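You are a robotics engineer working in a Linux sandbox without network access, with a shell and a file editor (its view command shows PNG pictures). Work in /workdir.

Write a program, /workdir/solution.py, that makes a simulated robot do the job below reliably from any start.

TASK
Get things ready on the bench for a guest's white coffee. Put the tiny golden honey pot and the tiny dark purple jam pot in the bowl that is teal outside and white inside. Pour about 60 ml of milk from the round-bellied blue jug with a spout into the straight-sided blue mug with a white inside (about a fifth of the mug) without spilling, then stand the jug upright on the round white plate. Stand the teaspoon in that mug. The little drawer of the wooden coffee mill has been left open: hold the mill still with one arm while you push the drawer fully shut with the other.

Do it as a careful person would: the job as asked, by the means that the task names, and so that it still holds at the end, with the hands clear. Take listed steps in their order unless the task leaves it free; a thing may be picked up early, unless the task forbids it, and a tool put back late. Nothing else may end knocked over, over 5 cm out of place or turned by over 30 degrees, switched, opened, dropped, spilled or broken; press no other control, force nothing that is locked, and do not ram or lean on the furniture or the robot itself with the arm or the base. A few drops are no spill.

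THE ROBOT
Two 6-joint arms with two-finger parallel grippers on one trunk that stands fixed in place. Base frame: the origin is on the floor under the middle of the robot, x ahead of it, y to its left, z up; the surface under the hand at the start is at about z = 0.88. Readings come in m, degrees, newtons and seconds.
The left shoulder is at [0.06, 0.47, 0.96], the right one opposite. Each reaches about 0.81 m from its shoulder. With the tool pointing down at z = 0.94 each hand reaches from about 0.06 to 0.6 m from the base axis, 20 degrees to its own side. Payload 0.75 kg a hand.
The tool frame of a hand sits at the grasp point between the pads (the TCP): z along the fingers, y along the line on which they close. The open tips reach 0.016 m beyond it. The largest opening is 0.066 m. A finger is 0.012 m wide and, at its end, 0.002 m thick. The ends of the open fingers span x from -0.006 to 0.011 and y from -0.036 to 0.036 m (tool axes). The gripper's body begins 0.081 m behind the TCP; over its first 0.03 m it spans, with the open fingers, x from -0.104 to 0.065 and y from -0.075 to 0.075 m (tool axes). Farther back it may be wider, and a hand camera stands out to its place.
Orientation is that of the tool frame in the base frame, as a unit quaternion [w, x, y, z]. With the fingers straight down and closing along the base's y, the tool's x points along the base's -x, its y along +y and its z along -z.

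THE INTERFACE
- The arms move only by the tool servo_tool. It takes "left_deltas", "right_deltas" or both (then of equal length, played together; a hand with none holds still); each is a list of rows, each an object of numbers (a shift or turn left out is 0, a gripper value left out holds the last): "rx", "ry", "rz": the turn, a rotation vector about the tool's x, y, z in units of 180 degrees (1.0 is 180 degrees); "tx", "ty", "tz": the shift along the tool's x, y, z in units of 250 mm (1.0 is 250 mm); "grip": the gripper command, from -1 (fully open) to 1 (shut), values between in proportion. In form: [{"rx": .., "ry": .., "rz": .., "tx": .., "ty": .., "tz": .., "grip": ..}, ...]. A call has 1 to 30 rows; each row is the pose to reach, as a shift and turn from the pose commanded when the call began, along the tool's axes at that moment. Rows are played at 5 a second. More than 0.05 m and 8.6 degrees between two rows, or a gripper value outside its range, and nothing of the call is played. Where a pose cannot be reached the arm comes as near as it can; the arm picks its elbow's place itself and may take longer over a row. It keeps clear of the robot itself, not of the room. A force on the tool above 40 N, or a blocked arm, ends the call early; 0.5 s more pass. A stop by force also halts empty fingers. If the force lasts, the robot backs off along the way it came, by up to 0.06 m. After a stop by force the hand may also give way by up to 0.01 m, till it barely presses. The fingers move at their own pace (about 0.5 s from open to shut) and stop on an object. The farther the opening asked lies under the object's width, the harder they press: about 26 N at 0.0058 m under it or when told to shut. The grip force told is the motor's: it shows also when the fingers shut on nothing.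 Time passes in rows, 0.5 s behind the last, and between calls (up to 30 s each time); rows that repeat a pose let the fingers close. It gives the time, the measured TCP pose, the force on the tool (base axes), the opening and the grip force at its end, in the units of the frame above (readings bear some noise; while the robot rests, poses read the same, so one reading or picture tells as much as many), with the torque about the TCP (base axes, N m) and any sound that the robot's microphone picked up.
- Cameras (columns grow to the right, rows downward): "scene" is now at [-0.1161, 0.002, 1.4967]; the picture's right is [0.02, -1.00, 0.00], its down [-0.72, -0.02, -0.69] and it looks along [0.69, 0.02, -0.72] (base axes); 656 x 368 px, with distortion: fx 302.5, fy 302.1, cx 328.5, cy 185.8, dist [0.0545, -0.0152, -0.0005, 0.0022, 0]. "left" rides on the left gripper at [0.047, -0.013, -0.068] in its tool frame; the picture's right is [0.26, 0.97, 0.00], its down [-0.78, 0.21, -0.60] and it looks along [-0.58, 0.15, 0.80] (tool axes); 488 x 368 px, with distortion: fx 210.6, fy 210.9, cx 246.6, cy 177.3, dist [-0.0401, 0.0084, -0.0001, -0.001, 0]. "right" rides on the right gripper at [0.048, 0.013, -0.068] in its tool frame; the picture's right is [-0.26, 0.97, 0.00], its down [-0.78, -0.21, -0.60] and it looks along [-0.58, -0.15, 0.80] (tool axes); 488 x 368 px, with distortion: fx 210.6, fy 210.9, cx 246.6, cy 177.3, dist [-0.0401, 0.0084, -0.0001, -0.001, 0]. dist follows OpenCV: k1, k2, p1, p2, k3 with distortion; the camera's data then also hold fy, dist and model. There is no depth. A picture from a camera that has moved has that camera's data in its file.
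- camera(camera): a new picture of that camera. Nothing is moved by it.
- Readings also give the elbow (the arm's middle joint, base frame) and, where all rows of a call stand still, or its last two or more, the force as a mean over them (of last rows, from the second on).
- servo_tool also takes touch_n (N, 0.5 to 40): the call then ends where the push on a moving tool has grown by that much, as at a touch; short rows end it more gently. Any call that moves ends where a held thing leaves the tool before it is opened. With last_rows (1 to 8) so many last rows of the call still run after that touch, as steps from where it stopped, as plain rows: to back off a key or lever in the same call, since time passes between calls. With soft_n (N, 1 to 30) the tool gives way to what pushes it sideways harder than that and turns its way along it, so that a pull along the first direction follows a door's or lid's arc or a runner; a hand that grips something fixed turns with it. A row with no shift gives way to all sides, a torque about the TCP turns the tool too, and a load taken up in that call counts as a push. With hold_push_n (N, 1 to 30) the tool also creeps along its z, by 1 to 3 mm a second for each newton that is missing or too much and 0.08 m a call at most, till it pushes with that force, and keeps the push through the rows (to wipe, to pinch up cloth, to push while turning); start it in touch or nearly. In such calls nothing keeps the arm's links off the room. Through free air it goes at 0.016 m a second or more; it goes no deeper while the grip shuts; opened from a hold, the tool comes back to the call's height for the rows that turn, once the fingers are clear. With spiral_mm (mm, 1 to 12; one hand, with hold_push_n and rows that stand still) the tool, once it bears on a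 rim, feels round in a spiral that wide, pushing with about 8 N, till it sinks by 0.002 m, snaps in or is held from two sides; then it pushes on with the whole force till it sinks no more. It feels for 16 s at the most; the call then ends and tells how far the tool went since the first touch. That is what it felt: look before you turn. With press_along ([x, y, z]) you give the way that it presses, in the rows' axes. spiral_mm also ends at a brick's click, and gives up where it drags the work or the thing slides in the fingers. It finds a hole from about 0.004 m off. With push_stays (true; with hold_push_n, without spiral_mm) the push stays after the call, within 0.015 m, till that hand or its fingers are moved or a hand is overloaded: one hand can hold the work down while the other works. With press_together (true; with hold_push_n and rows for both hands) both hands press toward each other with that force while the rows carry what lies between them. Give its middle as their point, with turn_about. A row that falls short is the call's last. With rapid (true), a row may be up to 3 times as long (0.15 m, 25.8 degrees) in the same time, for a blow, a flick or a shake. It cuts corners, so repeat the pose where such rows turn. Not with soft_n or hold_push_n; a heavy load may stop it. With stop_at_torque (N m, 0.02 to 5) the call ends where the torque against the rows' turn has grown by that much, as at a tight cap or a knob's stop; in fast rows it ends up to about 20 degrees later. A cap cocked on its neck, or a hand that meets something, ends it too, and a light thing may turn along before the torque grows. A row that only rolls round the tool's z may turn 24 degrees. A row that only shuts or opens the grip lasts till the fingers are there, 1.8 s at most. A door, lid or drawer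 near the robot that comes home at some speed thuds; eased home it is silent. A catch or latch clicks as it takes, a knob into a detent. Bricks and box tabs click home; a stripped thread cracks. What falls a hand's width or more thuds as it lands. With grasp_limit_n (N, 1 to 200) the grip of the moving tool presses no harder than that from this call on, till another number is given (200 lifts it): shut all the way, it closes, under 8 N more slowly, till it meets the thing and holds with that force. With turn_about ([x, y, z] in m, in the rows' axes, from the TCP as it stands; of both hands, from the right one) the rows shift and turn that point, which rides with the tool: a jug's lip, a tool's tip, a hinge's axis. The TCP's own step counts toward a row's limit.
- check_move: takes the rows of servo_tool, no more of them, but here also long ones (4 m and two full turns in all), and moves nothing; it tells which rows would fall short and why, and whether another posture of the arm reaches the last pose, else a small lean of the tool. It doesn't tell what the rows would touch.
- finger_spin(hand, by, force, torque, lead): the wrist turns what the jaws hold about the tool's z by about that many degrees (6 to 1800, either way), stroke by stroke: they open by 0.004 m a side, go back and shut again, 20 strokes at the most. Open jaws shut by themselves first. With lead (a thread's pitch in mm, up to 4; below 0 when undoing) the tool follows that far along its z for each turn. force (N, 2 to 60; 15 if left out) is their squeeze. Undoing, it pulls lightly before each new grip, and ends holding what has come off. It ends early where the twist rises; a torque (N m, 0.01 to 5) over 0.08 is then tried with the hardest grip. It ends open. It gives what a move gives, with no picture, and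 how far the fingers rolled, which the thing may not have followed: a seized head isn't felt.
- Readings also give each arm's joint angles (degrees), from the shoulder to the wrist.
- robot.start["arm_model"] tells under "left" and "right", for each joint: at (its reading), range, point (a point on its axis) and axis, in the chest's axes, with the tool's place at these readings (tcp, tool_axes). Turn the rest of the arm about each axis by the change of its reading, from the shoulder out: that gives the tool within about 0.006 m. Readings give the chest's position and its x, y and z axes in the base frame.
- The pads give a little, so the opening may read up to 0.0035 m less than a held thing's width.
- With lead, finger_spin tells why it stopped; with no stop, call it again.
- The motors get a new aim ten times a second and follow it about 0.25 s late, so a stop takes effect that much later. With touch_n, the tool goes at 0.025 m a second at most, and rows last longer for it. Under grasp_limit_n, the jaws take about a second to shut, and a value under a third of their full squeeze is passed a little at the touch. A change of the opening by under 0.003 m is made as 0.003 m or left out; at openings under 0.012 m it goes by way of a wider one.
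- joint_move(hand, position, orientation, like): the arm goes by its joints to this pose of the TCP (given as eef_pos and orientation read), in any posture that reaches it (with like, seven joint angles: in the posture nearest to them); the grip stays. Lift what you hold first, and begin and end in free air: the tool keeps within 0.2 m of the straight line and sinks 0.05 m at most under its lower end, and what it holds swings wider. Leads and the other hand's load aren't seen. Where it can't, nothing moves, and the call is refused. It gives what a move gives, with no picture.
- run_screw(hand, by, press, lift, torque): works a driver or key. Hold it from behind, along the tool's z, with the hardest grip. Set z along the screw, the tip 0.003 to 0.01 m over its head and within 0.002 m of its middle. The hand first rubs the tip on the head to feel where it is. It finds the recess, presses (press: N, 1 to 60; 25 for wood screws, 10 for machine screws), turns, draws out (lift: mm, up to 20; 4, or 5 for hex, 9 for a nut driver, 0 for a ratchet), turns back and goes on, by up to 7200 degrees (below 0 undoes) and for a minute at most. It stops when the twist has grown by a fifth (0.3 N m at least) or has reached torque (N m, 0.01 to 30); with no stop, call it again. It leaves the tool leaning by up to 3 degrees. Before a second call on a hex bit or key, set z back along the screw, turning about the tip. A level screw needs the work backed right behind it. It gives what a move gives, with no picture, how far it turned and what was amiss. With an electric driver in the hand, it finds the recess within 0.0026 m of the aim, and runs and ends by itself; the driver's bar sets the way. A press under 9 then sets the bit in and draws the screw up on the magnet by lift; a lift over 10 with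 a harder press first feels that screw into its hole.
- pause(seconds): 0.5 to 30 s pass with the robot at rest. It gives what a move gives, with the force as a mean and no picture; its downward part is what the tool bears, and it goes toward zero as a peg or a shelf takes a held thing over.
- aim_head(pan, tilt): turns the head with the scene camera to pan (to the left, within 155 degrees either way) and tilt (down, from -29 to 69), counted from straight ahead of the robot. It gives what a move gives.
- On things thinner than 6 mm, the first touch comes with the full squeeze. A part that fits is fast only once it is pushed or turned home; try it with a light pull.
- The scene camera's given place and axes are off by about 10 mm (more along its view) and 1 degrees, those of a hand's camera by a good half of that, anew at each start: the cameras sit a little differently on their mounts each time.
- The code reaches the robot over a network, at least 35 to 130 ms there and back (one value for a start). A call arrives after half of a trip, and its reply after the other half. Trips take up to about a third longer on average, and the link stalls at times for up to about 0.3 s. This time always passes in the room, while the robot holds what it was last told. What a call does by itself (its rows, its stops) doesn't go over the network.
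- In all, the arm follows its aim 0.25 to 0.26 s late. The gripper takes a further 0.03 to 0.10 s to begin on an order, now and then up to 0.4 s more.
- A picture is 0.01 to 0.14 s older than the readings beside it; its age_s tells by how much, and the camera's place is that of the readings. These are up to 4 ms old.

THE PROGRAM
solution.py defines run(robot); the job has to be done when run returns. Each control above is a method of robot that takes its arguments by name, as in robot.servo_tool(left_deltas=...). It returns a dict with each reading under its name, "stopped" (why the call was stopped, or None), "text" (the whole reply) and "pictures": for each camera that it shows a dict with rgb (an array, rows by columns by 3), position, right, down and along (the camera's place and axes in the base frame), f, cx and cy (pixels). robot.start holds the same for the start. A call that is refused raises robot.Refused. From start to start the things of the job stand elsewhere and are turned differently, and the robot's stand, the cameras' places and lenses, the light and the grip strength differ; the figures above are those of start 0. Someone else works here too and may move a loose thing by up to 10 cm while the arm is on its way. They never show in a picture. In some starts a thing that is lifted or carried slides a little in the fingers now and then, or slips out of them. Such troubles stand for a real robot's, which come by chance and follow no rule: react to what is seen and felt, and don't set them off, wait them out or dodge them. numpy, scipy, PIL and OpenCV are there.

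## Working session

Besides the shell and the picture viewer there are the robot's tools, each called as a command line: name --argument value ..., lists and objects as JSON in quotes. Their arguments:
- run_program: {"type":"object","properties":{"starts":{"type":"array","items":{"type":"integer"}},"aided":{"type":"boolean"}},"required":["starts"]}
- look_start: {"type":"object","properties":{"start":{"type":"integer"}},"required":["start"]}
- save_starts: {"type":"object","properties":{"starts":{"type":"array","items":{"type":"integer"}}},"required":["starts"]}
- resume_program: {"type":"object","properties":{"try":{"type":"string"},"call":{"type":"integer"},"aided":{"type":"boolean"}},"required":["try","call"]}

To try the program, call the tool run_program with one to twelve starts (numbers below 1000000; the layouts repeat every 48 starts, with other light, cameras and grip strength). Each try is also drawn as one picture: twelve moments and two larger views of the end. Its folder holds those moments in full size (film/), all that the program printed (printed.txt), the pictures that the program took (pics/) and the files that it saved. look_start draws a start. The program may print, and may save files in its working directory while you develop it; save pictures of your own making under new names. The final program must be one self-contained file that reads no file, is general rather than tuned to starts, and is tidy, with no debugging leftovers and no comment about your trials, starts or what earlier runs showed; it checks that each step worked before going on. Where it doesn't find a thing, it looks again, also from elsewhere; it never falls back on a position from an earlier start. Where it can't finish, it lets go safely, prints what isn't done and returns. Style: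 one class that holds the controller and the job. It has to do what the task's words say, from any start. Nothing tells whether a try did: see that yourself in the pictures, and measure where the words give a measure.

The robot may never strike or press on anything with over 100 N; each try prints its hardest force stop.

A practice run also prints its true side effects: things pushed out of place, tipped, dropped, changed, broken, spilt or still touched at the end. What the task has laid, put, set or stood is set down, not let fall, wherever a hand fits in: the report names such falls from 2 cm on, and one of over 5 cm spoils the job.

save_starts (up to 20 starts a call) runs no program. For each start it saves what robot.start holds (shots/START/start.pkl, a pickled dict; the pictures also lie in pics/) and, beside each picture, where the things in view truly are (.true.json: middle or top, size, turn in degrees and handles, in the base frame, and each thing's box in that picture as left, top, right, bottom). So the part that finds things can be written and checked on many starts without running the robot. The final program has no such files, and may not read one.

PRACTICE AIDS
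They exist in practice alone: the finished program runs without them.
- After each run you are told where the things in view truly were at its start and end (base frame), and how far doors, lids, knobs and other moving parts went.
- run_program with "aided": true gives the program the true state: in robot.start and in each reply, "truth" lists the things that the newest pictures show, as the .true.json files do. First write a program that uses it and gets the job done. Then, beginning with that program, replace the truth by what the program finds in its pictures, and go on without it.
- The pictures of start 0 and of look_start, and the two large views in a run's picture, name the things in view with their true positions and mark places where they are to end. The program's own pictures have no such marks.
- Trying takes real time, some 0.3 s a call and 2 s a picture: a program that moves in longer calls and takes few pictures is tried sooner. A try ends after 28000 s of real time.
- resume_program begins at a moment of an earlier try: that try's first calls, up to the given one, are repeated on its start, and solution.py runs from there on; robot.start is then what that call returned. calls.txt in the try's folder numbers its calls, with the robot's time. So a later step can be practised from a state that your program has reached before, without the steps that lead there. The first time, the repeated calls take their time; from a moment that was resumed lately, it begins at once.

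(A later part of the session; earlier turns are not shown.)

```bash
cd /workdir/dev; sed -n 241,460p src/f_job.py
```

```text
        return Record(grasps=fingertips(along, 0.0005 + 0.005 * np.abs(np.sin(lean)), 0.0, lean, roll),
                      costs=0.001 * roll + 0.1 * np.abs(along + 0.086), opening=opening, widths=(0.0012, 0.013))

    def free_spoon(self, grip, place):
        """Lay the spoon where there is room for one of the grasps that can take it to its place."""
        def merits(stands):
            options = []
            for hand in HANDS:
                prospects = self.place_merits(hand, "spoon", grip.grasps, place).max(1)
                best = np.argsort(-prospects)[:6]
                good = Record(grasps=grip.grasps[best], costs=-prospects[best], opening=grip.opening)
                options.append(self.grasp_merits(hand, "spoon", stands, good))
            return np.max(options, (0, 2))

        self.rearrange("spoon", self.spoon_grip(range(-100, -29, 10), range(-45, 46, 15), 0.019), merits)

    def put_spoon(self):
        """Take the spoon near the end of its handle and stand it in the mug, bowl down, leaning away from the mill."""
        if self.things["spoon"].holder == "mug":
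            return
        self.glance("spoon", "mug")
        grip = self.spoon_grip((-86, -76), (0, 15, 30, 40, 50), 0.026)
        side, lean, spin = grid(np.arange(12) * 30 * DEG, np.array([8, 15]) * DEG, np.arange(8) * 45 * DEG)
        goals = turn("z", side) @ shift(z=MUG_FLOOR + 0.003) @ turn("y", np.pi / 2 + lean) @ turn("x", spin)
        ends = (self.pose("mug") @ turn("z", side) @ shift(0.045, 0, 0.11))[:, :3, 3]
        room = self.distance(ends, {"mill"} & set(self.known()), clutter=False).clip(0, 0.25)
        place = Record(holder="mug", goals=goals @ shift(*-SPOON_TIP), costs=-0.01 * lean - 0.06 * room,
                       above=0.1, opening=0.03)
        if self.things["spoon"].holder is None and self.choose_grasp("spoon", grip, place)[0] < -0.5:
            self.free_spoon(grip, place)
        hand = self.move("spoon", grip, place)
        if self.streak_in_mug(self.look(hand)) < 0.25:
            self.park(hand)
            if self.streak_in_mug(self.register(self.view("scene"))) < 0.17:
                self.forget("spoon")
                raise RuntimeError("the spoon is not in the mug")

    # ------------------------------------------------------------------ the mill

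    @staticmethod
    def pushing(gap, along, heading, lean, roll, steeper):
        """Fingertips on the drawer's front while it is open by a gap; the wider it is open, the steeper they stand."""
        return shift(y=-DRAWER_FRONT - gap) @ fingertips(along, 0.061, heading, lean - steeper * ramp(gap, 0, 0.08), roll)

    def before_push(self, push):
        return shift(z=0.02) @ self.pushing(self.drawer_gap() + 0.02, *push)

    def drawer_pushes(self):
        """Ways for shut fingers to bear on the drawer's front and pass over its handle, and their costs."""
        pushes = grid((-0.029, 0, 0.029), np.r_[15:166:15] * DEG, np.r_[40:81:10] * DEG, np.arange(8) * 45 * DEG,
                      (0, 25 * DEG))
        along, heading, lean, roll, steeper = pushes
        balls = np.r_[FINGER_BALLS[1:], FINGER_BALLS[1:] * (1, -1, 1, 1)]
        poses = self.pose("mill") @ self.pushing(self.drawer_gap(), along, heading, lean, roll, 0)
        gaps = (self.distance(moved(poses, balls[:, :3]), ["drawer"], clutter=False) - balls[:, 3]).min(1)
        costs = (0.1 * np.abs(along) - 0.008 * np.sin(heading) * np.sin(lean - steeper / 2)
                 + 0.014 * ramp(gaps, 0.008, 0))
        return pushes[:, gaps > 0], costs[gaps > 0]

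    @staticmethod
    def mill_holds():
        """Pinches of the hopper's rim and of the lid's corners: the grasps, where to check their room, and costs."""
        side, slant, heading, lean, roll = grid(np.arange(24) * 15 * DEG, np.array([5, 17, 29]) * DEG,
                                                (np.pi / 2, -np.pi / 2), np.r_[0:61:15] * DEG, (0, np.pi))
        rims = (turn("z", side) @ shift(HOPPER_RADIUS, 0, HOPPER_RIM) @ turn("y", slant)
                @ fingertips(0, -0.003, heading, lean, roll) @ shift(z=0.01 / np.cos(lean)))
        costs = 0.01 * np.abs(slant - 17 * DEG) + 0.002 * lean
        side, heading, lean, roll = grid(np.r_[45:360:90] * DEG, np.r_[-45:46:15] * DEG, np.r_[60:91:10] * DEG,
                                         (np.pi / 2, -np.pi / 2))
        corners = turn("z", side) @ fingertips(MILL_CORNER, MILL_LID, np.pi + heading, lean, roll)
        return (np.r_[rims, corners], np.r_[rims, corners @ shift(z=-0.016)],
                np.r_[costs, 0.012 + 0.003 * np.abs(heading) - 0.004 * lean])

    def plan_mill(self, opening):
        """Which hand holds the mill and how, and which pushes the drawer and how."""
        holds, checks, hold_costs = self.mill_holds()
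        pushes, push_costs = self.drawer_pushes()
        mill, plans = self.pose("mill"), []
        stations = mill @ ([self.pushing(gap, *pushes) for gap in np.linspace(0.009, self.drawer_gap() + 0.01, 4)]
                           + [self.before_push(pushes)])
        for holder, pusher in (HANDS, HANDS[::-1]):
            home = mill @ self.pushing(-0.008, *pushes)
            reached = np.flatnonzero(~np.isnan(self.solve(pusher, home)[:, 0]))
            gaps = self.clearance(pusher, stations[:, reached], 0.0, near=("drawer",)).min(0)
            merits = np.where(gaps > 0, self.merit(pusher, home[reached], gaps) - push_costs[reached], -1)
            hold_gaps = self.grasp_gaps(holder, mill @ checks, opening, ())
            free = np.flatnonzero(hold_gaps > 0)
            for i in np.argsort(-merits)[:40:3]:
                if merits[i] > -0.5 and len(free):
                    poses = mill @ holds[free]
                    gaps = self.clearance(holder, poses, opening, near=("mill",), later=stations[:, reached[i]])
                    gaps = np.minimum(gaps, 2 * hold_gaps[free])
                    totals = np.where(gaps > 0, merits[i] + self.merit(holder, poses, gaps) - hold_costs[free], -1)
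                    plans.append((totals.max(), holder, holds[free[totals.argmax()]], pusher, pushes[:, reached[i]]))
        plan = max(plans, key=lambda plan: plan[0], default=(-1,))
        if plan[0] < -0.5:
            raise RuntimeError("there is no room for both hands at the mill")
        self.debug("note", "mill plan", round(plan[0], 4), plan[1], plan[2][:3, 2:].T.round(3).tolist(), plan[4][0], (plan[4][1:] / DEG).round())
        return plan[1:]

    def track_mill(self, hand, doubt=2):
        """The mill's pose by a new view, if it may have shifted by so many millimetres and degrees."""
        self.loosen("mill", (doubt, doubt, 0), (0, 0, doubt))
        self.look(hand)
        return self.pose("mill")

    def push_home(self, holder, pusher, push):
        """Ease the drawer in, step by step, till it holds the fingers back or the mill begins to give way."""
        self.opening[pusher] = 0.0
        gap = self.drawer_gap() + 0.008
        self.travel(pusher, self.pose("mill") @ self.before_push(push), 0.004)
        self.reach(pusher, self.track_mill(pusher) @ self.pushing(gap, *push), 0.002)
        self.settle(pusher, self.track_mill(pusher) @ self.pushing(gap, *push), 0.002)
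        mill = self.track_mill(holder)
        for goal in np.array([45, 28, 19, 12, 6, 3, 0, -2.5, -5, -8]) * MM:
            if goal < gap:
                self.follow(pusher, mill @ self.pushing(np.linspace(gap, goal, 8)[1:], *push),
                            0.15 if goal > 0.02 else 0.05, free=goal > 0.015)
                gap = goal
                self.set_drawer(max(gap, 0))
                front = self.track_mill(holder) @ shift(y=-DRAWER_FRONT)
                given = (np.linalg.inv(mill) @ front)[1, 3] + DRAWER_FRONT
                ahead = -(np.linalg.inv(front) @ self.tool(pusher) @ shift(*TIP))[1, 3]
                self.debug("note", "pushed", round(goal, 4), "given", round(given, 4), "ahead", round(ahead, 4), "z", round((self.tool(pusher) @ shift(*TIP))[2, 3] - BENCH, 4))
                if given > 0.004 or (ahead < 0.005 and (given > 0.0015 or ahead - goal > 0.006)):
                    break
        self.set_drawer(0)
        self.slide(pusher, shift(z=0.007) @ mill @ self.pushing(gap + 0.005, *push), 0.1, free=False)
        self.slide(pusher, shift(z=0.014) @ mill @ self.pushing(max(gap, 0) + 0.018, *push), 0.3, free=False)

    def shut_drawer(self):
        """Hold the mill by its hopper or its lid and push the drawer home with the other hand's fingertips."""
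        self.survey("mill")
        self.check_unhooked()
        pinch = Record(opening=0.034, widths=(0.0005, 0.02))
        holder, hold, pusher, push = self.plan_mill(pinch.opening)
        self.clasp(holder, "mill", hold, pinch)
        self.track_mill(holder, 4)
        self.push_home(holder, pusher, push)
        self.debug("shot", pusher, "mill")
        self.grip(holder, pinch.opening)
        self.withdraw(holder)
        self.survey("mill")
        self.debug("note", "drawer gap", round(self.drawer_gap(), 4))
        if self.drawer_gap() > 0.018:
            raise RuntimeError("the drawer is still open")

    # ------------------------------------------------------------------ the whole job

    def recover(self):
        """After a mishap: forget what has slipped out, and draw empty hands back from what they touch."""
        for hand in HANDS:
            name = self.held(hand)
            if name and self.width(hand) < self.least_width[hand]:
                self.forget(name)
            if not self.held(hand) and self.clearance(hand, self.tool(hand)[None], self.width(hand))[0] < 0.015:
                self.grip(hand, max(self.opening[hand], min(self.width(hand) + 0.02, OPEN)))
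                self.withdraw(hand)

    def put_aside(self):
        """Stand whatever the hands hold on the bench."""
        for hand in filter(self.held, HANDS):
            self.set_down(self.held(hand), self.bench_place(self.held(hand), min(self.width(hand) + 0.024, OPEN)))

    def attempt(self, action, tries):
        """Do a step, with new tries after mishaps; tells whether it got done.

        When the same mishap keeps coming back, the last try starts with empty hands.
        """
        troubles, repeats = [], 0
        while len(troubles) < tries and repeats < 4:
            try:
                if troubles:
                    self.recover()
                if repeats == 3:
                    self.put_aside()
                action()
                return True
            except (RuntimeError, self.robot.Refused) as trouble:
                troubles.append(str(trouble))
                repeats, self.troubled = troubles.count(troubles[-1]), True
                self.debug("note", "TROUBLE", trouble)
                if repeats == 1:
                    print(f"At {self.now['time']:.0f} s: {trouble}.")
        return False

    def begin(self):
        for hand in HANDS:
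            self.view(hand, self.robot.start["pictures"][hand])
        for hand in HANDS:
            self.place_joints(hand, self.solve(hand, self.lookout(hand)))

    def finish(self):
        for hand in sorted(HANDS, key=lambda hand: self.tool(hand)[0, 3]):
            self.park(hand)

    def run(self):
        steps = {"put the honey pot in the bowl": lambda: self.put_pot("honey"),
                 "put the jam pot in the bowl": lambda: self.put_pot("jam"),
                 "pour the milk": self.pour_milk,
                 "stand the jug on the plate": self.put_jug,
                 "stand the teaspoon in the mug": self.put_spoon,
                 "shut the mill's drawer": self.shut_drawer}
        self.attempt(self.begin, 2)
        undone = []
        for description, step in steps.items():
            self.debug("note", "STEP", description)
            if not self.attempt(step, 7):
                undone.append(description)
                self.attempt(self.recover, 1)
                self.attempt(self.put_aside, 3)
        self.attempt(self.finish, 3)
        print("Not done: " + "; ".join(undone) + "." if undone else "All done.")


def run(robot):
    CoffeeJob(robot).run()
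```

```bash
cd /workdir/dev; cat dbg.py | head -150; cat snap.py; cat t_milk.py; cat build.py; cat mkres.py; sed -n 104,118p src/b_state.py; ls ../runs/037_start203 | head -50
```

```text
import time, pickle
np.set_printoptions(suppress=True, linewidth=200)
VERBOSE = {"register", "note", "places", "settle", "clutter", "milk", "shot", "check"}
REC = []
LOG = [None]
def say(*a):
    if LOG[0] is None: print(*a)
    else: print(*a, file=LOG[0], flush=True)
SAVE = [True, 0]
def _overlay(self, view):
    im = cv2.resize(np.ascontiguousarray(view.lens["rgb"][:, :, ::-1]), None, fx=2, fy=2, interpolation=cv2.INTER_CUBIC)
    hulls = self.scenery(view, self.known())
    if view.camera in HANDS: hulls += self.finger_hulls(view, 1) + self.finger_hulls(view, -1)
    idx, pts, px, n = self.outline(view, hulls, self.screen(view, False))
    for i, p in zip(idx, px):
        im[int(p[1] * 2 + .5):int(p[1] * 2 + 2), int(p[0] * 2 + .5):int(p[0] * 2 + 2)] = (0, 255, 0) if hulls[i].name in view.seen or hulls[i].name == "fingers" else (0, 0, 255)
    return im
def _debug(self, kind, *a):
    if kind not in VERBOSE: return
    if kind == "register":
        view = a[0]; SAVE[1] += 1
        say(f"  [{SAVE[1]}] t={self.now['time']} cpu={time.process_time():.0f} {view.camera}", " ".join(f"{k}:{v:.2f}" for k, v in view.seen.items()), "GONE" if view.gone else "", *view.gone)
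        if SAVE[0]: cv2.imwrite(f"ov_{SAVE[1]:03d}_{view.camera}.jpg", _overlay(self, view))
    elif kind == "note": say(f" t={self.now['time']}", *a)
    elif kind == "milk":
        view, level, strength, clear = a
        say(f"  MILK [{SAVE[1]}] level {level/MM:.1f} ml {(level-MUG_FLOOR)*np.pi*MUG_RADIUS**2*1e6:.0f} strength {strength.max():.3f} lowest {6+clear.any(1).argmax()/2} clear {clear[34].mean():.2f} tilt {np.arccos(self.pose('jug')[2,2])/DEG:.1f}")
        REC.append(("milk", view.lens, view.pose, {n: self.pose(n) for n in self.known()}, self.misleading(view, "mug"))); pickle.dump(REC, open("rec.pkl", "wb"))
    elif kind == "shot":
        view = self.view(a[0]); view.seen = {}; SAVE[1] += 1; cv2.imwrite(f"ov_{SAVE[1]:03d}_shot_{a[1]}.jpg", _overlay(self, view))
        REC.append((a[1], view.lens, view.pose, {n: self.pose(n) for n in self.known()}, self.screen(view))); pickle.dump(REC, open("rec.pkl", "wb"))
    elif kind == "check":
        say(f"  CHECK [{SAVE[1]}] {a[1]} {a[2]:.3f}"); view = a[0]
        REC.append((a[1], view.lens, view.pose, {n: self.pose(n) for n in self.known()}, self.screen(view))); pickle.dump(REC, open("rec.pkl", "wb"))
    elif kind == "places": say("  places", *[f"{n}={(self.pose(n)[:2,3]*1e3).round()}/{heading_of(self.pose(n))/DEG:.0f}" for n in self.known()])
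    elif kind == "clutter":
        if SAVE[0]: cv2.imwrite("clutter.png", np.uint8(np.clip(self.clutter.gap * 3000, 0, 255))[::-1, ::-1])
    else: say("   ", kind, *[x.camera if isinstance(x, Record) else x for x in a])
CoffeeJob.debug = _debug

import copy
SNAP = []
_register = CoffeeJob.register
def _snap(self, view, names=None):
    if SAVE[0] and LOG[0] is not None:
        SNAP.append(dict(i=SAVE[1] + 1, n=getattr(self.robot, "n", 0), names=names, state=self.state.copy(), covariance=np.float32(self.covariance), camera=view.camera,
            given=view.given, lens={k: v for k, v in view.lens.items() if k != "rgb"}, bench=dict(self.bench_colour),
            things={n: (t.pose, t.holder) for n, t in self.things.items()}, now={k: v for k, v in self.now.items() if k not in ("pictures", "text", "truth", "arm_model")}))
    return _register(self, view, names)
CoffeeJob.register = _snap

class Spy:
    def __init__(s, robot): s.rb = robot; s.start = robot.start; s.Refused = robot.Refused; s.n = 0; s.watch = None; s.rec = []
    def __getattr__(s, name):
        def call(**k):
            r = getattr(s.rb, name)(**k); s.n += 1; s.rec.append((name, k, r if name != "camera" else dict(r, pictures={c: {a: b for a, b in p.items() if a != "rgb"} for c, p in r["pictures"].items()})))
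            if name != "camera":
                h = k.get("hand") or ("left" if "left_deltas" in k else "right")
                odd = [l for l in r["text"].splitlines() if not l.startswith(("time", "left_", "right_", "chest", "head pan")) and "joints allow" not in l and "truth" not in l]
                say(f"      #{s.n} {name[:5]} {h[0]} n={len(k.get(h + '_deltas', []))} t={r['time']} p={r[h + '_eef_pos']} w={r[h + '_width']} g={r[h + '_gripper_force']} F={r[h + '_ft_force']} q={np.delete(r[h + '_joint angles'], 2).round().astype(int).tolist()}", r["stopped"] or "", *odd)
            if name != "camera" and "truth" in s.start and s.watch:
                T = s.rb.camera(camera="scene").get("truth", [])
                say("        TRUE", *[f"{t['name'][-6:]} {t.get('centre')} y{t.get('yaw')} t{t.get('tilt')}" if "now" not in t else f"{t['name'][-6:]} {t['now']}" for t in T if s.watch in t["name"]])
            return r
        return call

def run(robot):
    LOG[0] = open("log.txt", "w")
    try: CoffeeJob(Spy(robot)).run()
    finally: pickle.dump(SNAP, open("snap.pkl", "wb"))
# exact replay of a recorded register call: J,view,names = restore(run, snap)
import sol,pickle,glob,os,sys,re
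from sol import *
sol.SAVE[0]=False; sol.VERBOSE.clear()
import json
IDX={}
def snaps(run): return pickle.load(open(f'/workdir/runs/{run}/snap.pkl','rb'))
def restore(run,s):
    J=CoffeeJob(Record(start=s['now'])); J.uncalibrated=set(); J.bench_colour=dict(s['bench'])
    if run not in IDX: IDX[run]=[(f,json.load(open(f))) for f in sorted(glob.glob(f'/workdir/runs/{run}/pics/*.json'))]
    L=s['lens']; same=[(f,j) for f,j in IDX[run] if s['camera'] in f and np.allclose(j['position'],L['position'],atol=1e-4) and np.allclose(j['along'],L['along'],atol=1e-3) and j.get('age_s')==L.get('age_s')]
    fs=[min(same,key=lambda a:abs(int(os.path.basename(a[0]).split('_')[0])-1.15*s['n']))[0][:-4]+'png']
    p=dict(s['lens'],rgb=np.ascontiguousarray(cv2.imread(fs[-1])[:,:,::-1]))
    v=J.view(s['camera'],p); v.given=s['given']
    J.state=s['state'].copy(); J.covariance=s['covariance'].astype(float)
    for n,(pose,h) in s['things'].items(): J.things[n].pose,J.things[n].holder=pose,h
    J.aim(v); v.seen={}
    return J,v,s['names']
def crop(J,v,name,S=300,z=2.,pt=None,key=None):
    c=J.project(v,(J.pose(name)[:3,3] if pt is None else pt)[None])[0]; M=np.c_[np.eye(2)*z,S/2-c*z]
    src=v.lens['rgb'][:,:,::-1] if key is None else cv2.cvtColor(np.uint8(v.maps[key]*255*~J.screen(v)),cv2.COLOR_GRAY2BGR)
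    im=cv2.warpAffine(src,M,(S,S),flags=cv2.INTER_CUBIC)
    for h in J.hulls(v,name,J.pose(name)): cv2.polylines(im,[np.int32((h.pixels-c)*z+S/2)],True,(0,255,0) if name in v.seen else (0,0,255),1)
    return im
def sheet(ims,n,f='/tmp/a.png'):
    ims=ims+[ims[0]*0]*(-len(ims)%n); cv2.imwrite(f,np.vstack([np.hstack(ims[i:i+n]) for i in range(0,len(ims),n)]))
from snap import *
rows=[]
for run in sys.argv[1:]:
    R=[r for r in pickle.load(open(f'/workdir/runs/{run}/rec.pkl','rb')) if r[0]=='milk'][-4:]
    ml=[l.split()[-1] for l in open(f'/workdir/runs/{run}/log.txt') if 'portion' in l][-4:]
    ims=[]
    for (_,lens,pose,poses,hid),m in zip(R,ml):
        v=Record(lens=lens,pose=pose,back=np.linalg.inv(pose)); mug=poses['mug']
        c=CoffeeJob.project(v,moved(mug,np.array([[0,0,.07]])))[0]; r=np.ptp(CoffeeJob.project(v,moved(mug,ring(.039,.088))),axis=0).max(); S=270; z=S/r/1.15
        im=cv2.warpAffine(np.ascontiguousarray(lens['rgb'][:,:,::-1]),np.c_[np.eye(2)*z,S/2-c*z],(S,S),flags=cv2.INTER_CUBIC)
        for q in CoffeeJob.project(v,moved(mug,ring(MUG_RADIUS,MUG_FLOOR+float(m)/3484,24))): cv2.circle(im,tuple(np.int32((q-c)*z+S/2)),1,(0,0,255),-1)
        cv2.putText(im,run[-3:]+' '+m,(2,16),0,.6,(0,255,255),2); ims.append(im)
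    rows+=[ims[0]*0]*(4-len(ims))+ims
sheet(rows,8)
import sys,glob,re
# build.py [experiment.py|final] -> solution.py ; always writes dev/sol.py (importable, with debug)
src=''.join(open(f).read() for f in sorted(glob.glob('/workdir/dev/src/*.py')))
dbg=open('/workdir/dev/dbg.py').read()
open('/workdir/dev/sol.py','w').write(src+dbg)
if len(sys.argv)>1:
    if sys.argv[1]=='final': out=''.join(l for l in src.splitlines(True) if not l.strip().startswith('self.debug('))
    else: out=src+dbg+(open(sys.argv[1]).read() if sys.argv[1]!='debug' else '')
    open('/workdir/solution.py','w').write(out); compile(out,'solution.py','exec')
# mkres.py run snap-index experiment.py : builds solution.py = sol + embedded snapshot + experiment
import sys,pickle,base64,subprocess,zlib
S=pickle.load(open(f'/workdir/runs/{sys.argv[1]}/snap.pkl','rb')); k=int(sys.argv[2])
s=[x for x in S if x['i']==k][0]; s=dict(s); s['mount']={x['camera']:x['given'] for x in S if x['camera']!='scene'}
print('call',s['n'],'time',s['now']['time'])
pre='''
import base64,zlib
def restored(robot):
    s=pickle.loads(zlib.decompress(base64.b64decode(%r)))
    LOG[0]=open("log.txt","w"); J=CoffeeJob(Spy(robot)); J.now=s["now"]; J.state=s["state"]; J.covariance=np.float64(s["covariance"]); J.bench_colour=s["bench"]; J.mount=s["mount"]; J.uncalibrated=set()
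    for n,(p,h) in s["things"].items(): J.things[n].pose,J.things[n].holder=p,h; J.things[n].taken_from=None
    for h in HANDS:
        q=J.joints(h); J.opening[h]=0 if J.held(h) else J.width(h); J.least_width[h]=.001
    J.bench_front=min(J.pose(n)[0,3] for n in J.known())
    return J
def recommand(J,h,rising):
    J.rising[h]=np.array(rising,bool); q=J.joints(h); J.place_joints(h,q-J.lag(h,q,J.rising[h]))
''' % base64.b64encode(zlib.compress(pickle.dumps(s)))
open('/tmp/x.py','w').write(pre+open(sys.argv[3]).read()); subprocess.run(['python3','/workdir/dev/build.py','/tmp/x.py'])
        slot = self.slot[name]
        self.state[slot] = self.covariance[slot] = self.covariance[:, slot] = 0
        self.loosen(name, shift_mm, turn_deg)

    def forget(self, name):
        self.things[name].pose = self.things[name].holder = None

    def loosen(self, name, shift_mm, turn_deg):
        spread = np.r_[np.broadcast_to(shift_mm, 3) * MM, np.broadcast_to(turn_deg, 3) * DEG]
        self.covariance[self.slot[name], self.slot[name]] += spread ** 2 + 1e-12

    def sensitivity(self, pose_of, names):
        """How a pose shifts and turns in the room with the named blocks of the state."""
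        back = np.linalg.inv(pose_of())
        result = np.zeros((6, len(self.state)))
calls.txt
clutter.png
film
film.png
log.txt
ov_001_left.jpg
ov_002_right.jpg
ov_003_left.jpg
ov_004_scene.jpg
ov_005_scene.jpg
ov_006_left.jpg
ov_007_right.jpg
ov_008_scene.jpg
ov_009_left.jpg
ov_010_right.jpg
ov_011_scene.jpg
ov_012_left.jpg
ov_013_right.jpg
ov_014_left.jpg
ov_015_left.jpg
ov_016_left.jpg
ov_017_scene.jpg
ov_018_scene.jpg
ov_019_left.jpg
ov_020_right.jpg
ov_021_scene.jpg
ov_022_left.jpg
ov_023_right.jpg
ov_024_scene.jpg
ov_025_left.jpg
ov_026_right.jpg
ov_027_left.jpg
ov_028_left.jpg
ov_029_left.jpg
ov_030_scene.jpg
ov_031_scene.jpg
ov_032_left.jpg
ov_033_right.jpg
ov_034_scene.jpg
ov_035_left.jpg
ov_036_right.jpg
ov_037_scene.jpg
ov_038_left.jpg
ov_039_right.jpg
ov_040_left.jpg
ov_041_left.jpg
ov_042_left.jpg
ov_043_scene.jpg
ov_044_scene.jpg
ov_045_left.jpg
```

```bash
cd /workdir/dev; ls ../runs/037_start203/pics | head; cat > t_gain.py <<'E'
from snap import *
fs=sorted(glob.glob('/workdir/runs/037_start203/pics/*left.png'))
ims=[]
for f in fs[:1]+fs[2:3]+fs[5:6]:
    im=cv2.imread(f).astype(np.float32); p=np.percentile(im[...,2],85); print(f,p,im.reshape(-1,3).mean(0),np.percentile(im.reshape(-1,3),[1,50,99],axis=0).tolist())
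    ims.append(np.vstack([im,np.clip((im+14)*154/57-14,0,255)]))
cv2.imwrite('/tmp/a.png',np.hstack(ims))
E
python3 t_gain.py; ls ../shots | wc -l; ls *.py
```

```text
000_left.json
000_left.png
000_right.json
000_right.png
000_scene.json
000_scene.png
004_scene.json
004_scene.png
005_left.json
005_left.png
/workdir/runs/037_start203/pics/000_left.png 43.0 [11.116191 17.814667 25.047565] [[0.0, 0.0, 0.0], [9.0, 20.0, 29.0], [44.0, 49.0, 54.0]]
/workdir/runs/037_start203/pics/009_left.png 38.0 [ 9.357331 12.949383 17.326555] [[0.0, 0.0, 0.0], [5.0, 8.0, 12.0], [64.0, 62.0, 67.0]]
/workdir/runs/037_start203/pics/020_left.png 46.0 [15.13563  20.150837 25.538656] [[0.0, 0.0, 0.0], [11.0, 19.0, 28.0], [62.0, 63.0, 66.0]]
60
boxcal.py
boxcal2.py
build.py
col0.py
col1.py
crops.py
dbg.py
ed.py
err.py
fake.py
fing.py
fit1.py
fit2.py
fric.py
kin.py
lg.py
m.py
mkres.py
p1.py
p2.py
rec.py
replay.py
shapes0.py
sheet.py
snap.py
sol.py
t_f.py
t_find.py
t_first.py
t_g.py
t_gain.py
t_h.py
t_job.py
t_jug.py
t_level.py
t_level2.py
t_link.py
t_look.py
t_m.py
t_milk.py
t_mill.py
t_mill2.py
t_mv.py
t_n.py
t_near.py
t_p.py
t_q3.py
t_q4.py
t_r.py
t_s.py
t_slide.py
t_sp.py
t_sp2.py
t_sp3.py
t_x.py
vis.py
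x_g.py
x_gather.py
x_handle.py
x_handle2.py
x_margin.py
x_mill.py
x_pour.py
x_slip.py
x_sp.py
x_swing.py[ WARN:0@0.311] global loadsave.cpp:1063 imwrite_ Unsupported depth image for selected encoder is fallbacked to CV_8U.
```

View /tmp/a.png

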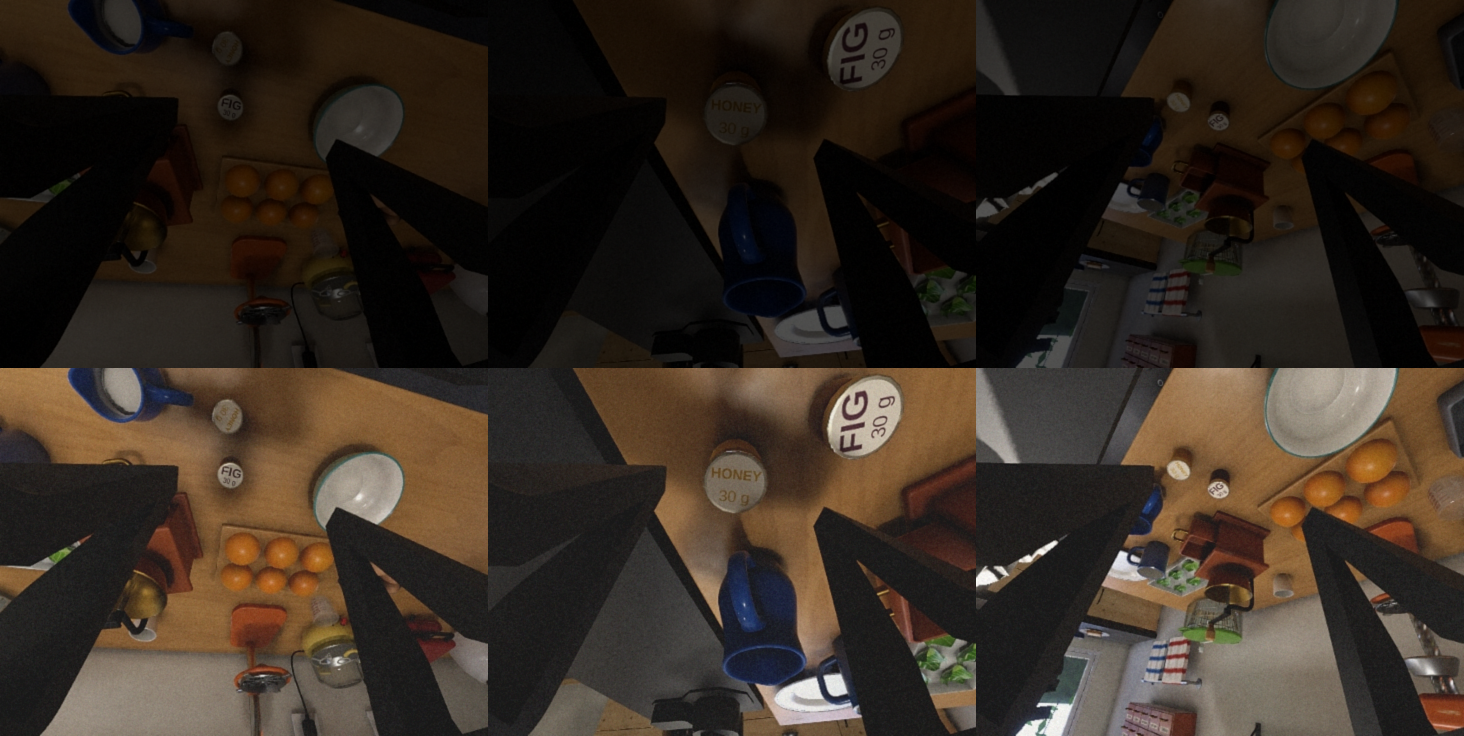

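save_starts --starts '[5000,5001,5002,5003,5004,5005,5006,5007,5008,5009,5010,5011,5012,5013,5014,5015,5016,5017,5018,5019]'

```text
shots/5000: start.pkl, pics/000_scene.true.json, pics/000_right.true.json, pics/000_left.true.json
shots/5001: start.pkl, pics/000_scene.true.json, pics/000_right.true.json, pics/000_left.true.json
shots/5002: start.pkl, pics/000_scene.true.json, pics/000_right.true.json, pics/000_left.true.json
shots/5003: start.pkl, pics/000_scene.true.json, pics/000_right.true.json, pics/000_left.true.json
shots/5004: start.pkl, pics/000_scene.true.json, pics/000_right.true.json, pics/000_left.true.json
shots/5005: start.pkl, pics/000_scene.true.json, pics/000_right.true.json, pics/000_left.true.json
shots/5006: start.pkl, pics/000_scene.true.json, pics/000_right.true.json, pics/000_left.true.json
shots/5007: start.pkl, pics/000_scene.true.json, pics/000_right.true.json, pics/000_left.true.json
shots/5008: start.pkl, pics/000_scene.true.json, pics/000_right.true.json, pics/000_left.true.json
shots/5009: start.pkl, pics/000_scene.true.json, pics/000_right.true.json, pics/000_left.true.json
shots/5010: start.pkl, pics/000_scene.true.json, pics/000_right.true.json, pics/000_left.true.json
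shots/5011: start.pkl, pics/000_scene.true.json, pics/000_right.true.json, pics/000_left.true.json
shots/5012: start.pkl, pics/000_scene.true.json, pics/000_right.true.json, pics/000_left.true.json
shots/5013: start.pkl, pics/000_scene.true.json, pics/000_right.true.json, pics/000_left.true.json
shots/5014: start.pkl, pics/000_scene.true.json, pics/000_right.true.json, pics/000_left.true.json
shots/5015: start.pkl, pics/000_scene.true.json, pics/000_right.true.json, pics/000_left.true.json
shots/5016: start.pkl, pics/000_scene.true.json, pics/000_right.true.json, pics/000_left.true.json
shots/5017: start.pkl, pics/000_scene.true.json, pics/000_right.true.json, pics/000_left.true.json
shots/5018: start.pkl, pics/000_scene.true.json, pics/000_right.true.json, pics/000_left.true.json
shots/5019: start.pkl, pics/000_scene.true.json, pics/000_right.true.json, pics/000_left.true.json
```

```bash
cd /workdir/dev; cat t_find.py; cat t_first.py; cat fake.py | head -80; cat t_job.py
```

```text
import sol,sys,json,time
from sol import *
from sheet import load
from shapes0 import NAMES
sol.SAVE[0]=False; sol.VERBOSE.clear()
def truth(i):
    T={}
    for c in['scene','left','right']:
        for t in json.load(open(f'/workdir/shots/{i}/pics/000_{c}.true.json'))['things']:
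            if 'centre' in t: T[t['name']]=t
            elif t['name']=='bowl': T.setdefault('teal breakfast bowl',dict(centre=t['top'],yaw=0))
            elif t['name']=='plate': T.setdefault('plate',dict(centre=t['top'],yaw=0))
    return T
def truepose(n,T):
    t=T[NAMES[n]]; a=t['yaw']*DEG; off={'jug':-.0184,'mug':-.019,'spoon':.0465}.get(n,0)
    return shift(t['centre'][0]+off*np.cos(a),t['centre'][1]+off*np.sin(a),.88)@turn('z',a)
def err(J,n,T):
    if J.things[n].pose is None: return None
    a,b=J.pose(n),truepose(n,T); return np.r_[(a-b)[:2,3]*1e3,((heading_of(a)-heading_of(b))/DEG+180)%360-180 if J.things[n].turns>1 else 0]
if __name__=='__main__':
  if len(sys.argv)>1: sol.VERBOSE.update(['spot','candidate','orient','register']); sol.SAVE[0]=True
  E=[];t0=time.time()
  for i in [int(a) for a in sys.argv[1:]] or range(60):
    s=load(i); J=CoffeeJob(Record(start=s)); T=truth(i)
    J.locate([J.view(c,s['pictures'][c]) for c in ('scene',)+HANDS]); out=' '.join(J.uncalibrated)
    for n in NAMES:
        e=err(J,n,T)
        if e is None: out+=f' {n} MISSING'
        elif np.abs(e[:2]).max()>35 or abs(e[2])>10: out+=f' {n} {e.round()}'
    e=np.array([err(J,n,T) if J.things[n].pose is not None else [np.nan]*3 for n in NAMES]); E.append(e)
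    if out or np.nanmax(np.abs(e-np.nanmedian(e,0))[:,:2])>12: print(i,out,'| after',np.abs(e[:,:2]).max(1).round())
  print(list(NAMES),'\n',np.nanmedian(np.abs(E),0).round(1).T,time.time()-t0)
# first survey on all recorded lookout views
from replay import *
from t_look import looks
def sets():
    f='/workdir/dev/first.pkl'
    D=pickle.load(open(f,'rb')) if os.path.exists(f) else {}
    n=len(D)
    if not D:
        for i,L in looks(): D[f'007_start{i}']=(load(i),[Record(camera=c,p=L['pics'][c]['pictures'][c],now=L['now']) for c in ('scene',)+HANDS])
    for d in sorted(glob.glob('/workdir/runs/*')):
        run=os.path.basename(d); i=int(run.split('start')[1])
        if run in D or int(run[:3])<9 or not os.path.exists(d+'/log.txt') or not os.path.exists(d+'/pics/000_left.json'): continue
        try:
            S,R=pics(run); R=R[:3]; assert [r.camera for r in R]==['scene','left','right']
        except Exception as e: print('skip',run,repr(e)); continue
        for r in R: r.p['rgb']=np.ascontiguousarray(cv2.imread(r.p['file'])[:,:,::-1])
        D[run]=(S,R)
    if len(D)>n: pickle.dump(D,open(f,'wb'))
    return D
if __name__=='__main__':
  want=[a for a in sys.argv[1:] if '_' in a]; part=[int(a) for a in sys.argv[1:] if '_' not in a]
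  if want: sol.VERBOSE.update(['candidate','spot','register','drawer','orient']); sol.SAVE[0]=True
  for k,(run,(S,R)) in enumerate(sets().items()):
    if want and run not in want or part and k%2!=part[0]: continue
    t0=time.time(); T=truth(int(run.split('start')[1])%48); J=fresh(S); J.now=R[-1].now
    V=[J.view(r.camera,r.p) for r in R]; J.locate(V); out=' '.join(J.uncalibrated)
    for n in NAMES:
        e=err(J,n,T)
        if e is None: out+=f' {n} MISSING'
        elif np.abs(e[:2]).max()>25 or abs(e[2])>6: out+=f' {n} {e.round()}'
    e=np.array([err(J,n,T) if J.things[n].pose is not None else [np.nan]*3 for n in NAMES])
    S2=[np.mean(list(J.register(v).seen.values()) or [0]).round(2) for v in V]
    print(run,out,'| err',np.nanmax(np.abs(e[:,:2])).round(),'gap',(J.drawer_gap()*1e3).round(),'seen',*S2,round(time.time()-t0,1),flush=True)
# kinematic stand-in for the robot: checks planning on true layouts, no pictures
from t_find import *
import sol
class Fake:
    class Refused(Exception): pass
    def __init__(s,i):
        s.start=load(i); s.r=dict(s.start); s.t=0; s.calls=0; s.cmd={}; s.J=None; s.rows=0; s.minq=99; s.maxtilt=0
    def setq(s,h,q): s.r=dict(s.r); s.r[h+'_joint angles']=np.insert(q*SENSE[h]/DEG,2,0).tolist(); s.r['stopped']=None; s.r['time']=round(s.t,1); s.calls+=1; s.minq=min(s.minq,q[2]/DEG); return s.r
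    def joint_move(s,hand,position,orientation,like):
        q=np.delete(like,2)*DEG*SENSE[hand]; s.cmd[hand]=s.J.read_tool(hand,q); s.t+=2; return s.setq(hand,q)
    def servo_tool(s,**k):
        h='left' if 'left_deltas' in k else 'right'; rows=k[h+'_deltas']; assert 1<=len(rows)<=30
        P=np.array([np.eye(4)]+[nudge(np.r_[np.array([r['tx'],r['ty'],r['tz']])*.25,np.array([r['rx'],r['ry'],r['rz']])*np.pi]) for r in rows])
        l,a=apart(P[1:],P[:-1]); assert l.max()<.05 and a.max()<8.6*DEG,(l.max(),a.max()/DEG)
        s.cmd[h]=s.cmd[h]@P[-1]; s.t+=.6+.2*len(rows); w=.033*(1-rows[-1]['grip'])
        if w<.001:
            tip=(s.J.tool(h)@shift(*TIP))[:3,3]; w=0
            for n,o,r,ww in (('jug',(0,0,.078),.012,.059),('jug',(.039,0,.053),.01,.006),('honey',(0,0,.017),.01,.04),('jam',(0,0,.017),.01,.04),('spoon',(-.065,0,.003),.04,.006),('mill',(0,0,.155),.06,.003),('mill',(0,0,.104),.09,.01)):
                if np.linalg.norm((s.J.pose(n)@shift(*o))[:3,3]-tip)<r: w=ww
        s.r[h+'_width']=w
        return s.setq(h,s.last(h))
    def pause(s,seconds): s.t+=seconds; return s.r
    def aim_head(s,pan,tilt): s.r=dict(s.r); s.r['head pan, tilt']=[pan,tilt]; return s.r
def make(i,clutter=True):
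    R=Fake(i); J=CoffeeJob(R); R.J=J; T=truth(i)
    for n in NAMES: J.assume(n,truepose(n,T),0,0)
    J.assume('drawer',shift(y=-.06),0,0,'mill')
    J.mount={h:np.linalg.inv(J.read_tool(h,J.joints(h)))@np.r_[np.array([R.start['pictures'][h][k] for k in('right','down','along','position')]).T,[[0,0,0,1]]] for h in HANDS}
    if clutter:
        v=J.view('scene',R.start['pictures']['scene']); J.register(v); J.map_clutter(v)
    play=J.play
    def play2(h,c,**k): R.last=lambda h:c[-1]; play(h,c,**k)
    J.play=play2; J.lag=lambda h,q,r:np.zeros(6)
    J.glance=lambda *a:None; J.survey=lambda *a:[J.park(h) for h in HANDS]; J.look=lambda *a,**k:Record(seen={},gone=[])
    def pause(seconds): R.t+=seconds; R.maxtilt=max(R.maxtilt,tilt_of(J.pose('jug'))/DEG); return R.r
    R.pause=pause; J.milk_in_mug=lambda *a:max(0,(R.maxtilt-61)*4.2)
    J.lettering=J.streak_in_mug=lambda *a:1; J.view=lambda *a:None; J.register=lambda *a:Record(seen={},gone=[])
    J.begin=lambda:[J.place_joints(h,J.solve(h,J.lookout(h))) for h in HANDS]
    return J,R
from fake import *
import sys,io,contextlib
sol.VERBOSE.clear(); sol.VERBOSE.add('note'); sol.SAVE[0]=False
ids=[int(a) for a in sys.argv[1:] if a!='v'] or range(48)
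for i in ids:
    J,R=make(i); t=time.process_time(); o=io.StringIO()
    with contextlib.redirect_stdout(o): J.run()
    L=o.getvalue().splitlines()
    if 'v' in sys.argv: print('\n'.join(L))
    pick=lambda k:[l.split(k)[1] for l in L if k in l]
    n=lambda k,c:' '.join(x.strip()[:c] for x in pick(k))
    print(i,f"t={R.t:.0f} cpu={time.process_time()-t:.0f} q3={R.minq:.0f}",'J',n('choose jug',1),n('pour plan',21).split(']')[0],'S',n('choose spoon',13),'M',n('mill plan',9)[:20],*sorted(set(pick('TROUBLE'))),L[-1] if L[-1]!='All done.' else '',flush=True)
    if 0: print(i,f"t={R.t:.0f} cpu={time.process_time()-t:.0f} q3={R.minq:.0f}",'jug',[x.split()[0] for x in pick('choose jug')],[x[:22] for x in pick('pour plan')],'spoon',[x[:14] for x in pick('choose spoon')],'mill',[x[:14] for x in pick('mill plan')],sorted(set(pick('TROUBLE'))),L[-1] if L[-1]!='All done.' else '',flush=True)
```

save_starts --starts '[5020,5021,5022,5023,5024,5025,5026,5027,5028,5029,5030,5031,5032,5033,5034,5035,5036,5037,5038,5039]'

```text
shots/5020: start.pkl, pics/000_scene.true.json, pics/000_right.true.json, pics/000_left.true.json
shots/5021: start.pkl, pics/000_scene.true.json, pics/000_right.true.json, pics/000_left.true.json
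shots/5022: start.pkl, pics/000_scene.true.json, pics/000_right.true.json, pics/000_left.true.json
shots/5023: start.pkl, pics/000_scene.true.json, pics/000_right.true.json, pics/000_left.true.json
shots/5024: start.pkl, pics/000_scene.true.json, pics/000_right.true.json, pics/000_left.true.json
shots/5025: start.pkl, pics/000_scene.true.json, pics/000_right.true.json, pics/000_left.true.json
shots/5026: start.pkl, pics/000_scene.true.json, pics/000_right.true.json, pics/000_left.true.json
shots/5027: start.pkl, pics/000_scene.true.json, pics/000_right.true.json, pics/000_left.true.json
shots/5028: start.pkl, pics/000_scene.true.json, pics/000_right.true.json, pics/000_left.true.json
shots/5029: start.pkl, pics/000_scene.true.json, pics/000_right.true.json, pics/000_left.true.json
shots/5030: start.pkl, pics/000_scene.true.json, pics/000_right.true.json, pics/000_left.true.json
shots/5031: start.pkl, pics/000_scene.true.json, pics/000_right.true.json, pics/000_left.true.json
shots/5032: start.pkl, pics/000_scene.true.json, pics/000_right.true.json, pics/000_left.true.json
shots/5033: start.pkl, pics/000_scene.true.json, pics/000_right.true.json, pics/000_left.true.json
shots/5034: start.pkl, pics/000_scene.true.json, pics/000_right.true.json, pics/000_left.true.json
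shots/5035: start.pkl, pics/000_scene.true.json, pics/000_right.true.json, pics/000_left.true.json
shots/5036: start.pkl, pics/000_scene.true.json, pics/000_right.true.json, pics/000_left.true.json
shots/5037: start.pkl, pics/000_scene.true.json, pics/000_right.true.json, pics/000_left.true.json
shots/5038: start.pkl, pics/000_scene.true.json, pics/000_right.true.json, pics/000_left.true.json
shots/5039: start.pkl, pics/000_scene.true.json, pics/000_right.true.json, pics/000_left.true.json
```

save_starts --starts '[5040,5041,5042,5043,5044,5045,5046,5047,5048,5049,5050,5051,5052,5053,5054,5055,5056,5057,5058,5059]'

```text
shots/5040: start.pkl, pics/000_scene.true.json, pics/000_right.true.json, pics/000_left.true.json
shots/5041: start.pkl, pics/000_scene.true.json, pics/000_right.true.json, pics/000_left.true.json
shots/5042: start.pkl, pics/000_scene.true.json, pics/000_right.true.json, pics/000_left.true.json
shots/5043: start.pkl, pics/000_scene.true.json, pics/000_right.true.json, pics/000_left.true.json
shots/5044: start.pkl, pics/000_scene.true.json, pics/000_right.true.json, pics/000_left.true.json
shots/5045: start.pkl, pics/000_scene.true.json, pics/000_right.true.json, pics/000_left.true.json
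shots/5046: start.pkl, pics/000_scene.true.json, pics/000_right.true.json, pics/000_left.true.json
shots/5047: start.pkl, pics/000_scene.true.json, pics/000_right.true.json, pics/000_left.true.json
shots/5048: start.pkl, pics/000_scene.true.json, pics/000_right.true.json, pics/000_left.true.json
shots/5049: start.pkl, pics/000_scene.true.json, pics/000_right.true.json, pics/000_left.true.json
shots/5050: start.pkl, pics/000_scene.true.json, pics/000_right.true.json, pics/000_left.true.json
shots/5051: start.pkl, pics/000_scene.true.json, pics/000_right.true.json, pics/000_left.true.json
shots/5052: start.pkl, pics/000_scene.true.json, pics/000_right.true.json, pics/000_left.true.json
shots/5053: start.pkl, pics/000_scene.true.json, pics/000_right.true.json, pics/000_left.true.json
shots/5054: start.pkl, pics/000_scene.true.json, pics/000_right.true.json, pics/000_left.true.json
shots/5055: start.pkl, pics/000_scene.true.json, pics/000_right.true.json, pics/000_left.true.json
shots/5056: start.pkl, pics/000_scene.true.json, pics/000_right.true.json, pics/000_left.true.json
shots/5057: start.pkl, pics/000_scene.true.json, pics/000_right.true.json, pics/000_left.true.json
shots/5058: start.pkl, pics/000_scene.true.json, pics/000_right.true.json, pics/000_left.true.json
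shots/5059: start.pkl, pics/000_scene.true.json, pics/000_right.true.json, pics/000_left.true.json
```

save_starts --starts '[5060,5061,5062,5063,5064,5065,5066,5067,5068,5069,5070,5071,5072,5073,5074,5075,5076,5077,5078,5079]'

```text
shots/5060: start.pkl, pics/000_scene.true.json, pics/000_right.true.json, pics/000_left.true.json
shots/5061: start.pkl, pics/000_scene.true.json, pics/000_right.true.json, pics/000_left.true.json
shots/5062: start.pkl, pics/000_scene.true.json, pics/000_right.true.json, pics/000_left.true.json
shots/5063: start.pkl, pics/000_scene.true.json, pics/000_right.true.json, pics/000_left.true.json
shots/5064: start.pkl, pics/000_scene.true.json, pics/000_right.true.json, pics/000_left.true.json
shots/5065: start.pkl, pics/000_scene.true.json, pics/000_right.true.json, pics/000_left.true.json
shots/5066: start.pkl, pics/000_scene.true.json, pics/000_right.true.json, pics/000_left.true.json
shots/5067: start.pkl, pics/000_scene.true.json, pics/000_right.true.json, pics/000_left.true.json
shots/5068: start.pkl, pics/000_scene.true.json, pics/000_right.true.json, pics/000_left.true.json
shots/5069: start.pkl, pics/000_scene.true.json, pics/000_right.true.json, pics/000_left.true.json
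shots/5070: start.pkl, pics/000_scene.true.json, pics/000_right.true.json, pics/000_left.true.json
shots/5071: start.pkl, pics/000_scene.true.json, pics/000_right.true.json, pics/000_left.true.json
shots/5072: start.pkl, pics/000_scene.true.json, pics/000_right.true.json, pics/000_left.true.json
shots/5073: start.pkl, pics/000_scene.true.json, pics/000_right.true.json, pics/000_left.true.json
shots/5074: start.pkl, pics/000_scene.true.json, pics/000_right.true.json, pics/000_left.true.json
shots/5075: start.pkl, pics/000_scene.true.json, pics/000_right.true.json, pics/000_left.true.json
shots/5076: start.pkl, pics/000_scene.true.json, pics/000_right.true.json, pics/000_left.true.json
shots/5077: start.pkl, pics/000_scene.true.json, pics/000_right.true.json, pics/000_left.true.json
shots/5078: start.pkl, pics/000_scene.true.json, pics/000_right.true.json, pics/000_left.true.json
shots/5079: start.pkl, pics/000_scene.true.json, pics/000_right.true.json, pics/000_left.true.json
```

save_starts --starts '[5080,5081,5082,5083,5084,5085,5086,5087,5088,5089,5090,5091,5092,5093,5094,5095,5096,5097,5098,5099]'

```text
shots/5080: start.pkl, pics/000_scene.true.json, pics/000_right.true.json, pics/000_left.true.json
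shots/5081: start.pkl, pics/000_scene.true.json, pics/000_right.true.json, pics/000_left.true.json
shots/5082: start.pkl, pics/000_scene.true.json, pics/000_right.true.json, pics/000_left.true.json
shots/5083: start.pkl, pics/000_scene.true.json, pics/000_right.true.json, pics/000_left.true.json
shots/5084: start.pkl, pics/000_scene.true.json, pics/000_right.true.json, pics/000_left.true.json
shots/5085: start.pkl, pics/000_scene.true.json, pics/000_right.true.json, pics/000_left.true.json
shots/5086: start.pkl, pics/000_scene.true.json, pics/000_right.true.json, pics/000_left.true.json
shots/5087: start.pkl, pics/000_scene.true.json, pics/000_right.true.json, pics/000_left.true.json
shots/5088: start.pkl, pics/000_scene.true.json, pics/000_right.true.json, pics/000_left.true.json
shots/5089: start.pkl, pics/000_scene.true.json, pics/000_right.true.json, pics/000_left.true.json
shots/5090: start.pkl, pics/000_scene.true.json, pics/000_right.true.json, pics/000_left.true.json
shots/5091: start.pkl, pics/000_scene.true.json, pics/000_right.true.json, pics/000_left.true.json
shots/5092: start.pkl, pics/000_scene.true.json, pics/000_right.true.json, pics/000_left.true.json
shots/5093: start.pkl, pics/000_scene.true.json, pics/000_right.true.json, pics/000_left.true.json
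shots/5094: start.pkl, pics/000_scene.true.json, pics/000_right.true.json, pics/000_left.true.json
shots/5095: start.pkl, pics/000_scene.true.json, pics/000_right.true.json, pics/000_left.true.json
shots/5096: start.pkl, pics/000_scene.true.json, pics/000_right.true.json, pics/000_left.true.json
shots/5097: start.pkl, pics/000_scene.true.json, pics/000_right.true.json, pics/000_left.true.json
shots/5098: start.pkl, pics/000_scene.true.json, pics/000_right.true.json, pics/000_left.true.json
shots/5099: start.pkl, pics/000_scene.true.json, pics/000_right.true.json, pics/000_left.true.json
```

```bash
cd /workdir/dev; cat sheet.py | head -20; cat > t_expo.py <<'E'
import glob,cv2,numpy as np,os
np.set_printoptions(suppress=True,linewidth=200)
D={}
for d in sorted(glob.glob('/workdir/shots/*'))+sorted(glob.glob('/workdir/runs/*')):
    i=int(d.split('start')[-1].split('/')[-1])
    if i in D or not os.path.exists(d+'/pics/000_left.png'): continue
    r=[]
    for c in ('scene','left','right'):
        im=cv2.imread(f'{d}/pics/000_{c}.png'); g=im.astype(np.float32)
        noise=np.median(np.abs(g-cv2.GaussianBlur(g,(0,0),1.2)))
        r.append([np.percentile(im[...,2],85),(im.max(2)>=254).mean()*100,noise])
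    D[i]=r
ids=np.array(list(D)); A=np.array(list(D.values())); print(len(ids))
for k,c in enumerate(('scene','left','right')):
    o=np.argsort(A[:,k,0]); print(c,'p85 low',[(int(ids[j]),int(A[j,k,0])) for j in o[:8]],'high',[(int(ids[j]),int(A[j,k,0])) for j in o[-5:]],'median',np.median(A[:,k,0]))
    o=np.argsort(-A[:,k,1]); print('   sat',[(int(ids[j]),int(A[j,k,1])) for j in o[:6]])
    o=np.argsort(-A[:,k,2]); print('   noise',[(int(ids[j]),round(A[j,k,2],1)) for j in o[:6]],np.median(A[:,k,2]))
E
python3 t_expo.py; df -h /workdir | tail -1
```

```text
import pickle, numpy as np, cv2, sys
def load(i): return pickle.load(open(f'/workdir/shots/{i}/start.pkl','rb'))
if __name__=='__main__':
    for k in range(4):
        ims=[]
        for i in range(12*k,12*k+12):
            im=load(i)['pictures']['scene']['rgb'][40:300,:,::-1].copy()
            cv2.putText(im,str(i),(5,20),0,0.7,(0,255,255),2)
            ims.append(im)
        cv2.imwrite(f'dev/sheet{k}.png',np.vstack([np.hstack(ims[r*3:r*3+3]) for r in range(4)]))
188
scene p85 low [(7, 114), (8, 123), (85, 124), (32, 125), (5009, 125), (47, 125), (5088, 126), (5059, 128)] high [(12, 182), (5063, 184), (11, 191), (43, 196), (9, 200)] median 150.5
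   sat [(5084, 2), (43, 2), (11, 2), (12, 2), (27, 2), (6, 1)]
   noise [(5094, np.float64(2.0)), (5000, np.float64(2.0)), (46, np.float64(1.9)), (30, np.float64(1.9)), (5019, np.float64(1.9)), (5091, np.float64(1.9))] 1.1417508125305176
left p85 low [(203, 43), (5050, 119), (5075, 123), (49, 128), (5042, 129), (7, 137), (5, 138), (5085, 138)] high [(55, 204), (58, 211), (207, 215), (35, 224), (5095, 229)] median 161.0
   sat [(5095, 3), (207, 1), (58, 1), (3, 1), (35, 0), (6, 0)]
   noise [(46, np.float64(1.9)), (2, np.float64(1.8)), (24, np.float64(1.8)), (5026, np.float64(1.8)), (204, np.float64(1.7)), (25, np.float64(1.7))] 0.9788260459899902
right p85 low [(103, 110), (5056, 120), (85, 120), (39, 122), (45, 129), (5092, 133), (5076, 135), (15, 136)] high [(207, 214), (5000, 218), (58, 220), (5038, 231), (20, 231)] median 164.0
   sat [(5057, 7), (20, 6), (5000, 6), (5038, 5), (58, 3), (207, 2)]
   noise [(40, np.float64(1.8)), (31, np.float64(1.8)), (56, np.float64(1.8)), (14, np.float64(1.8)), (48, np.float64(1.7)), (5010, np.float64(1.7))] 0.9599254131317139
/dev/vda        252G  4.8G   77G   6% /
```

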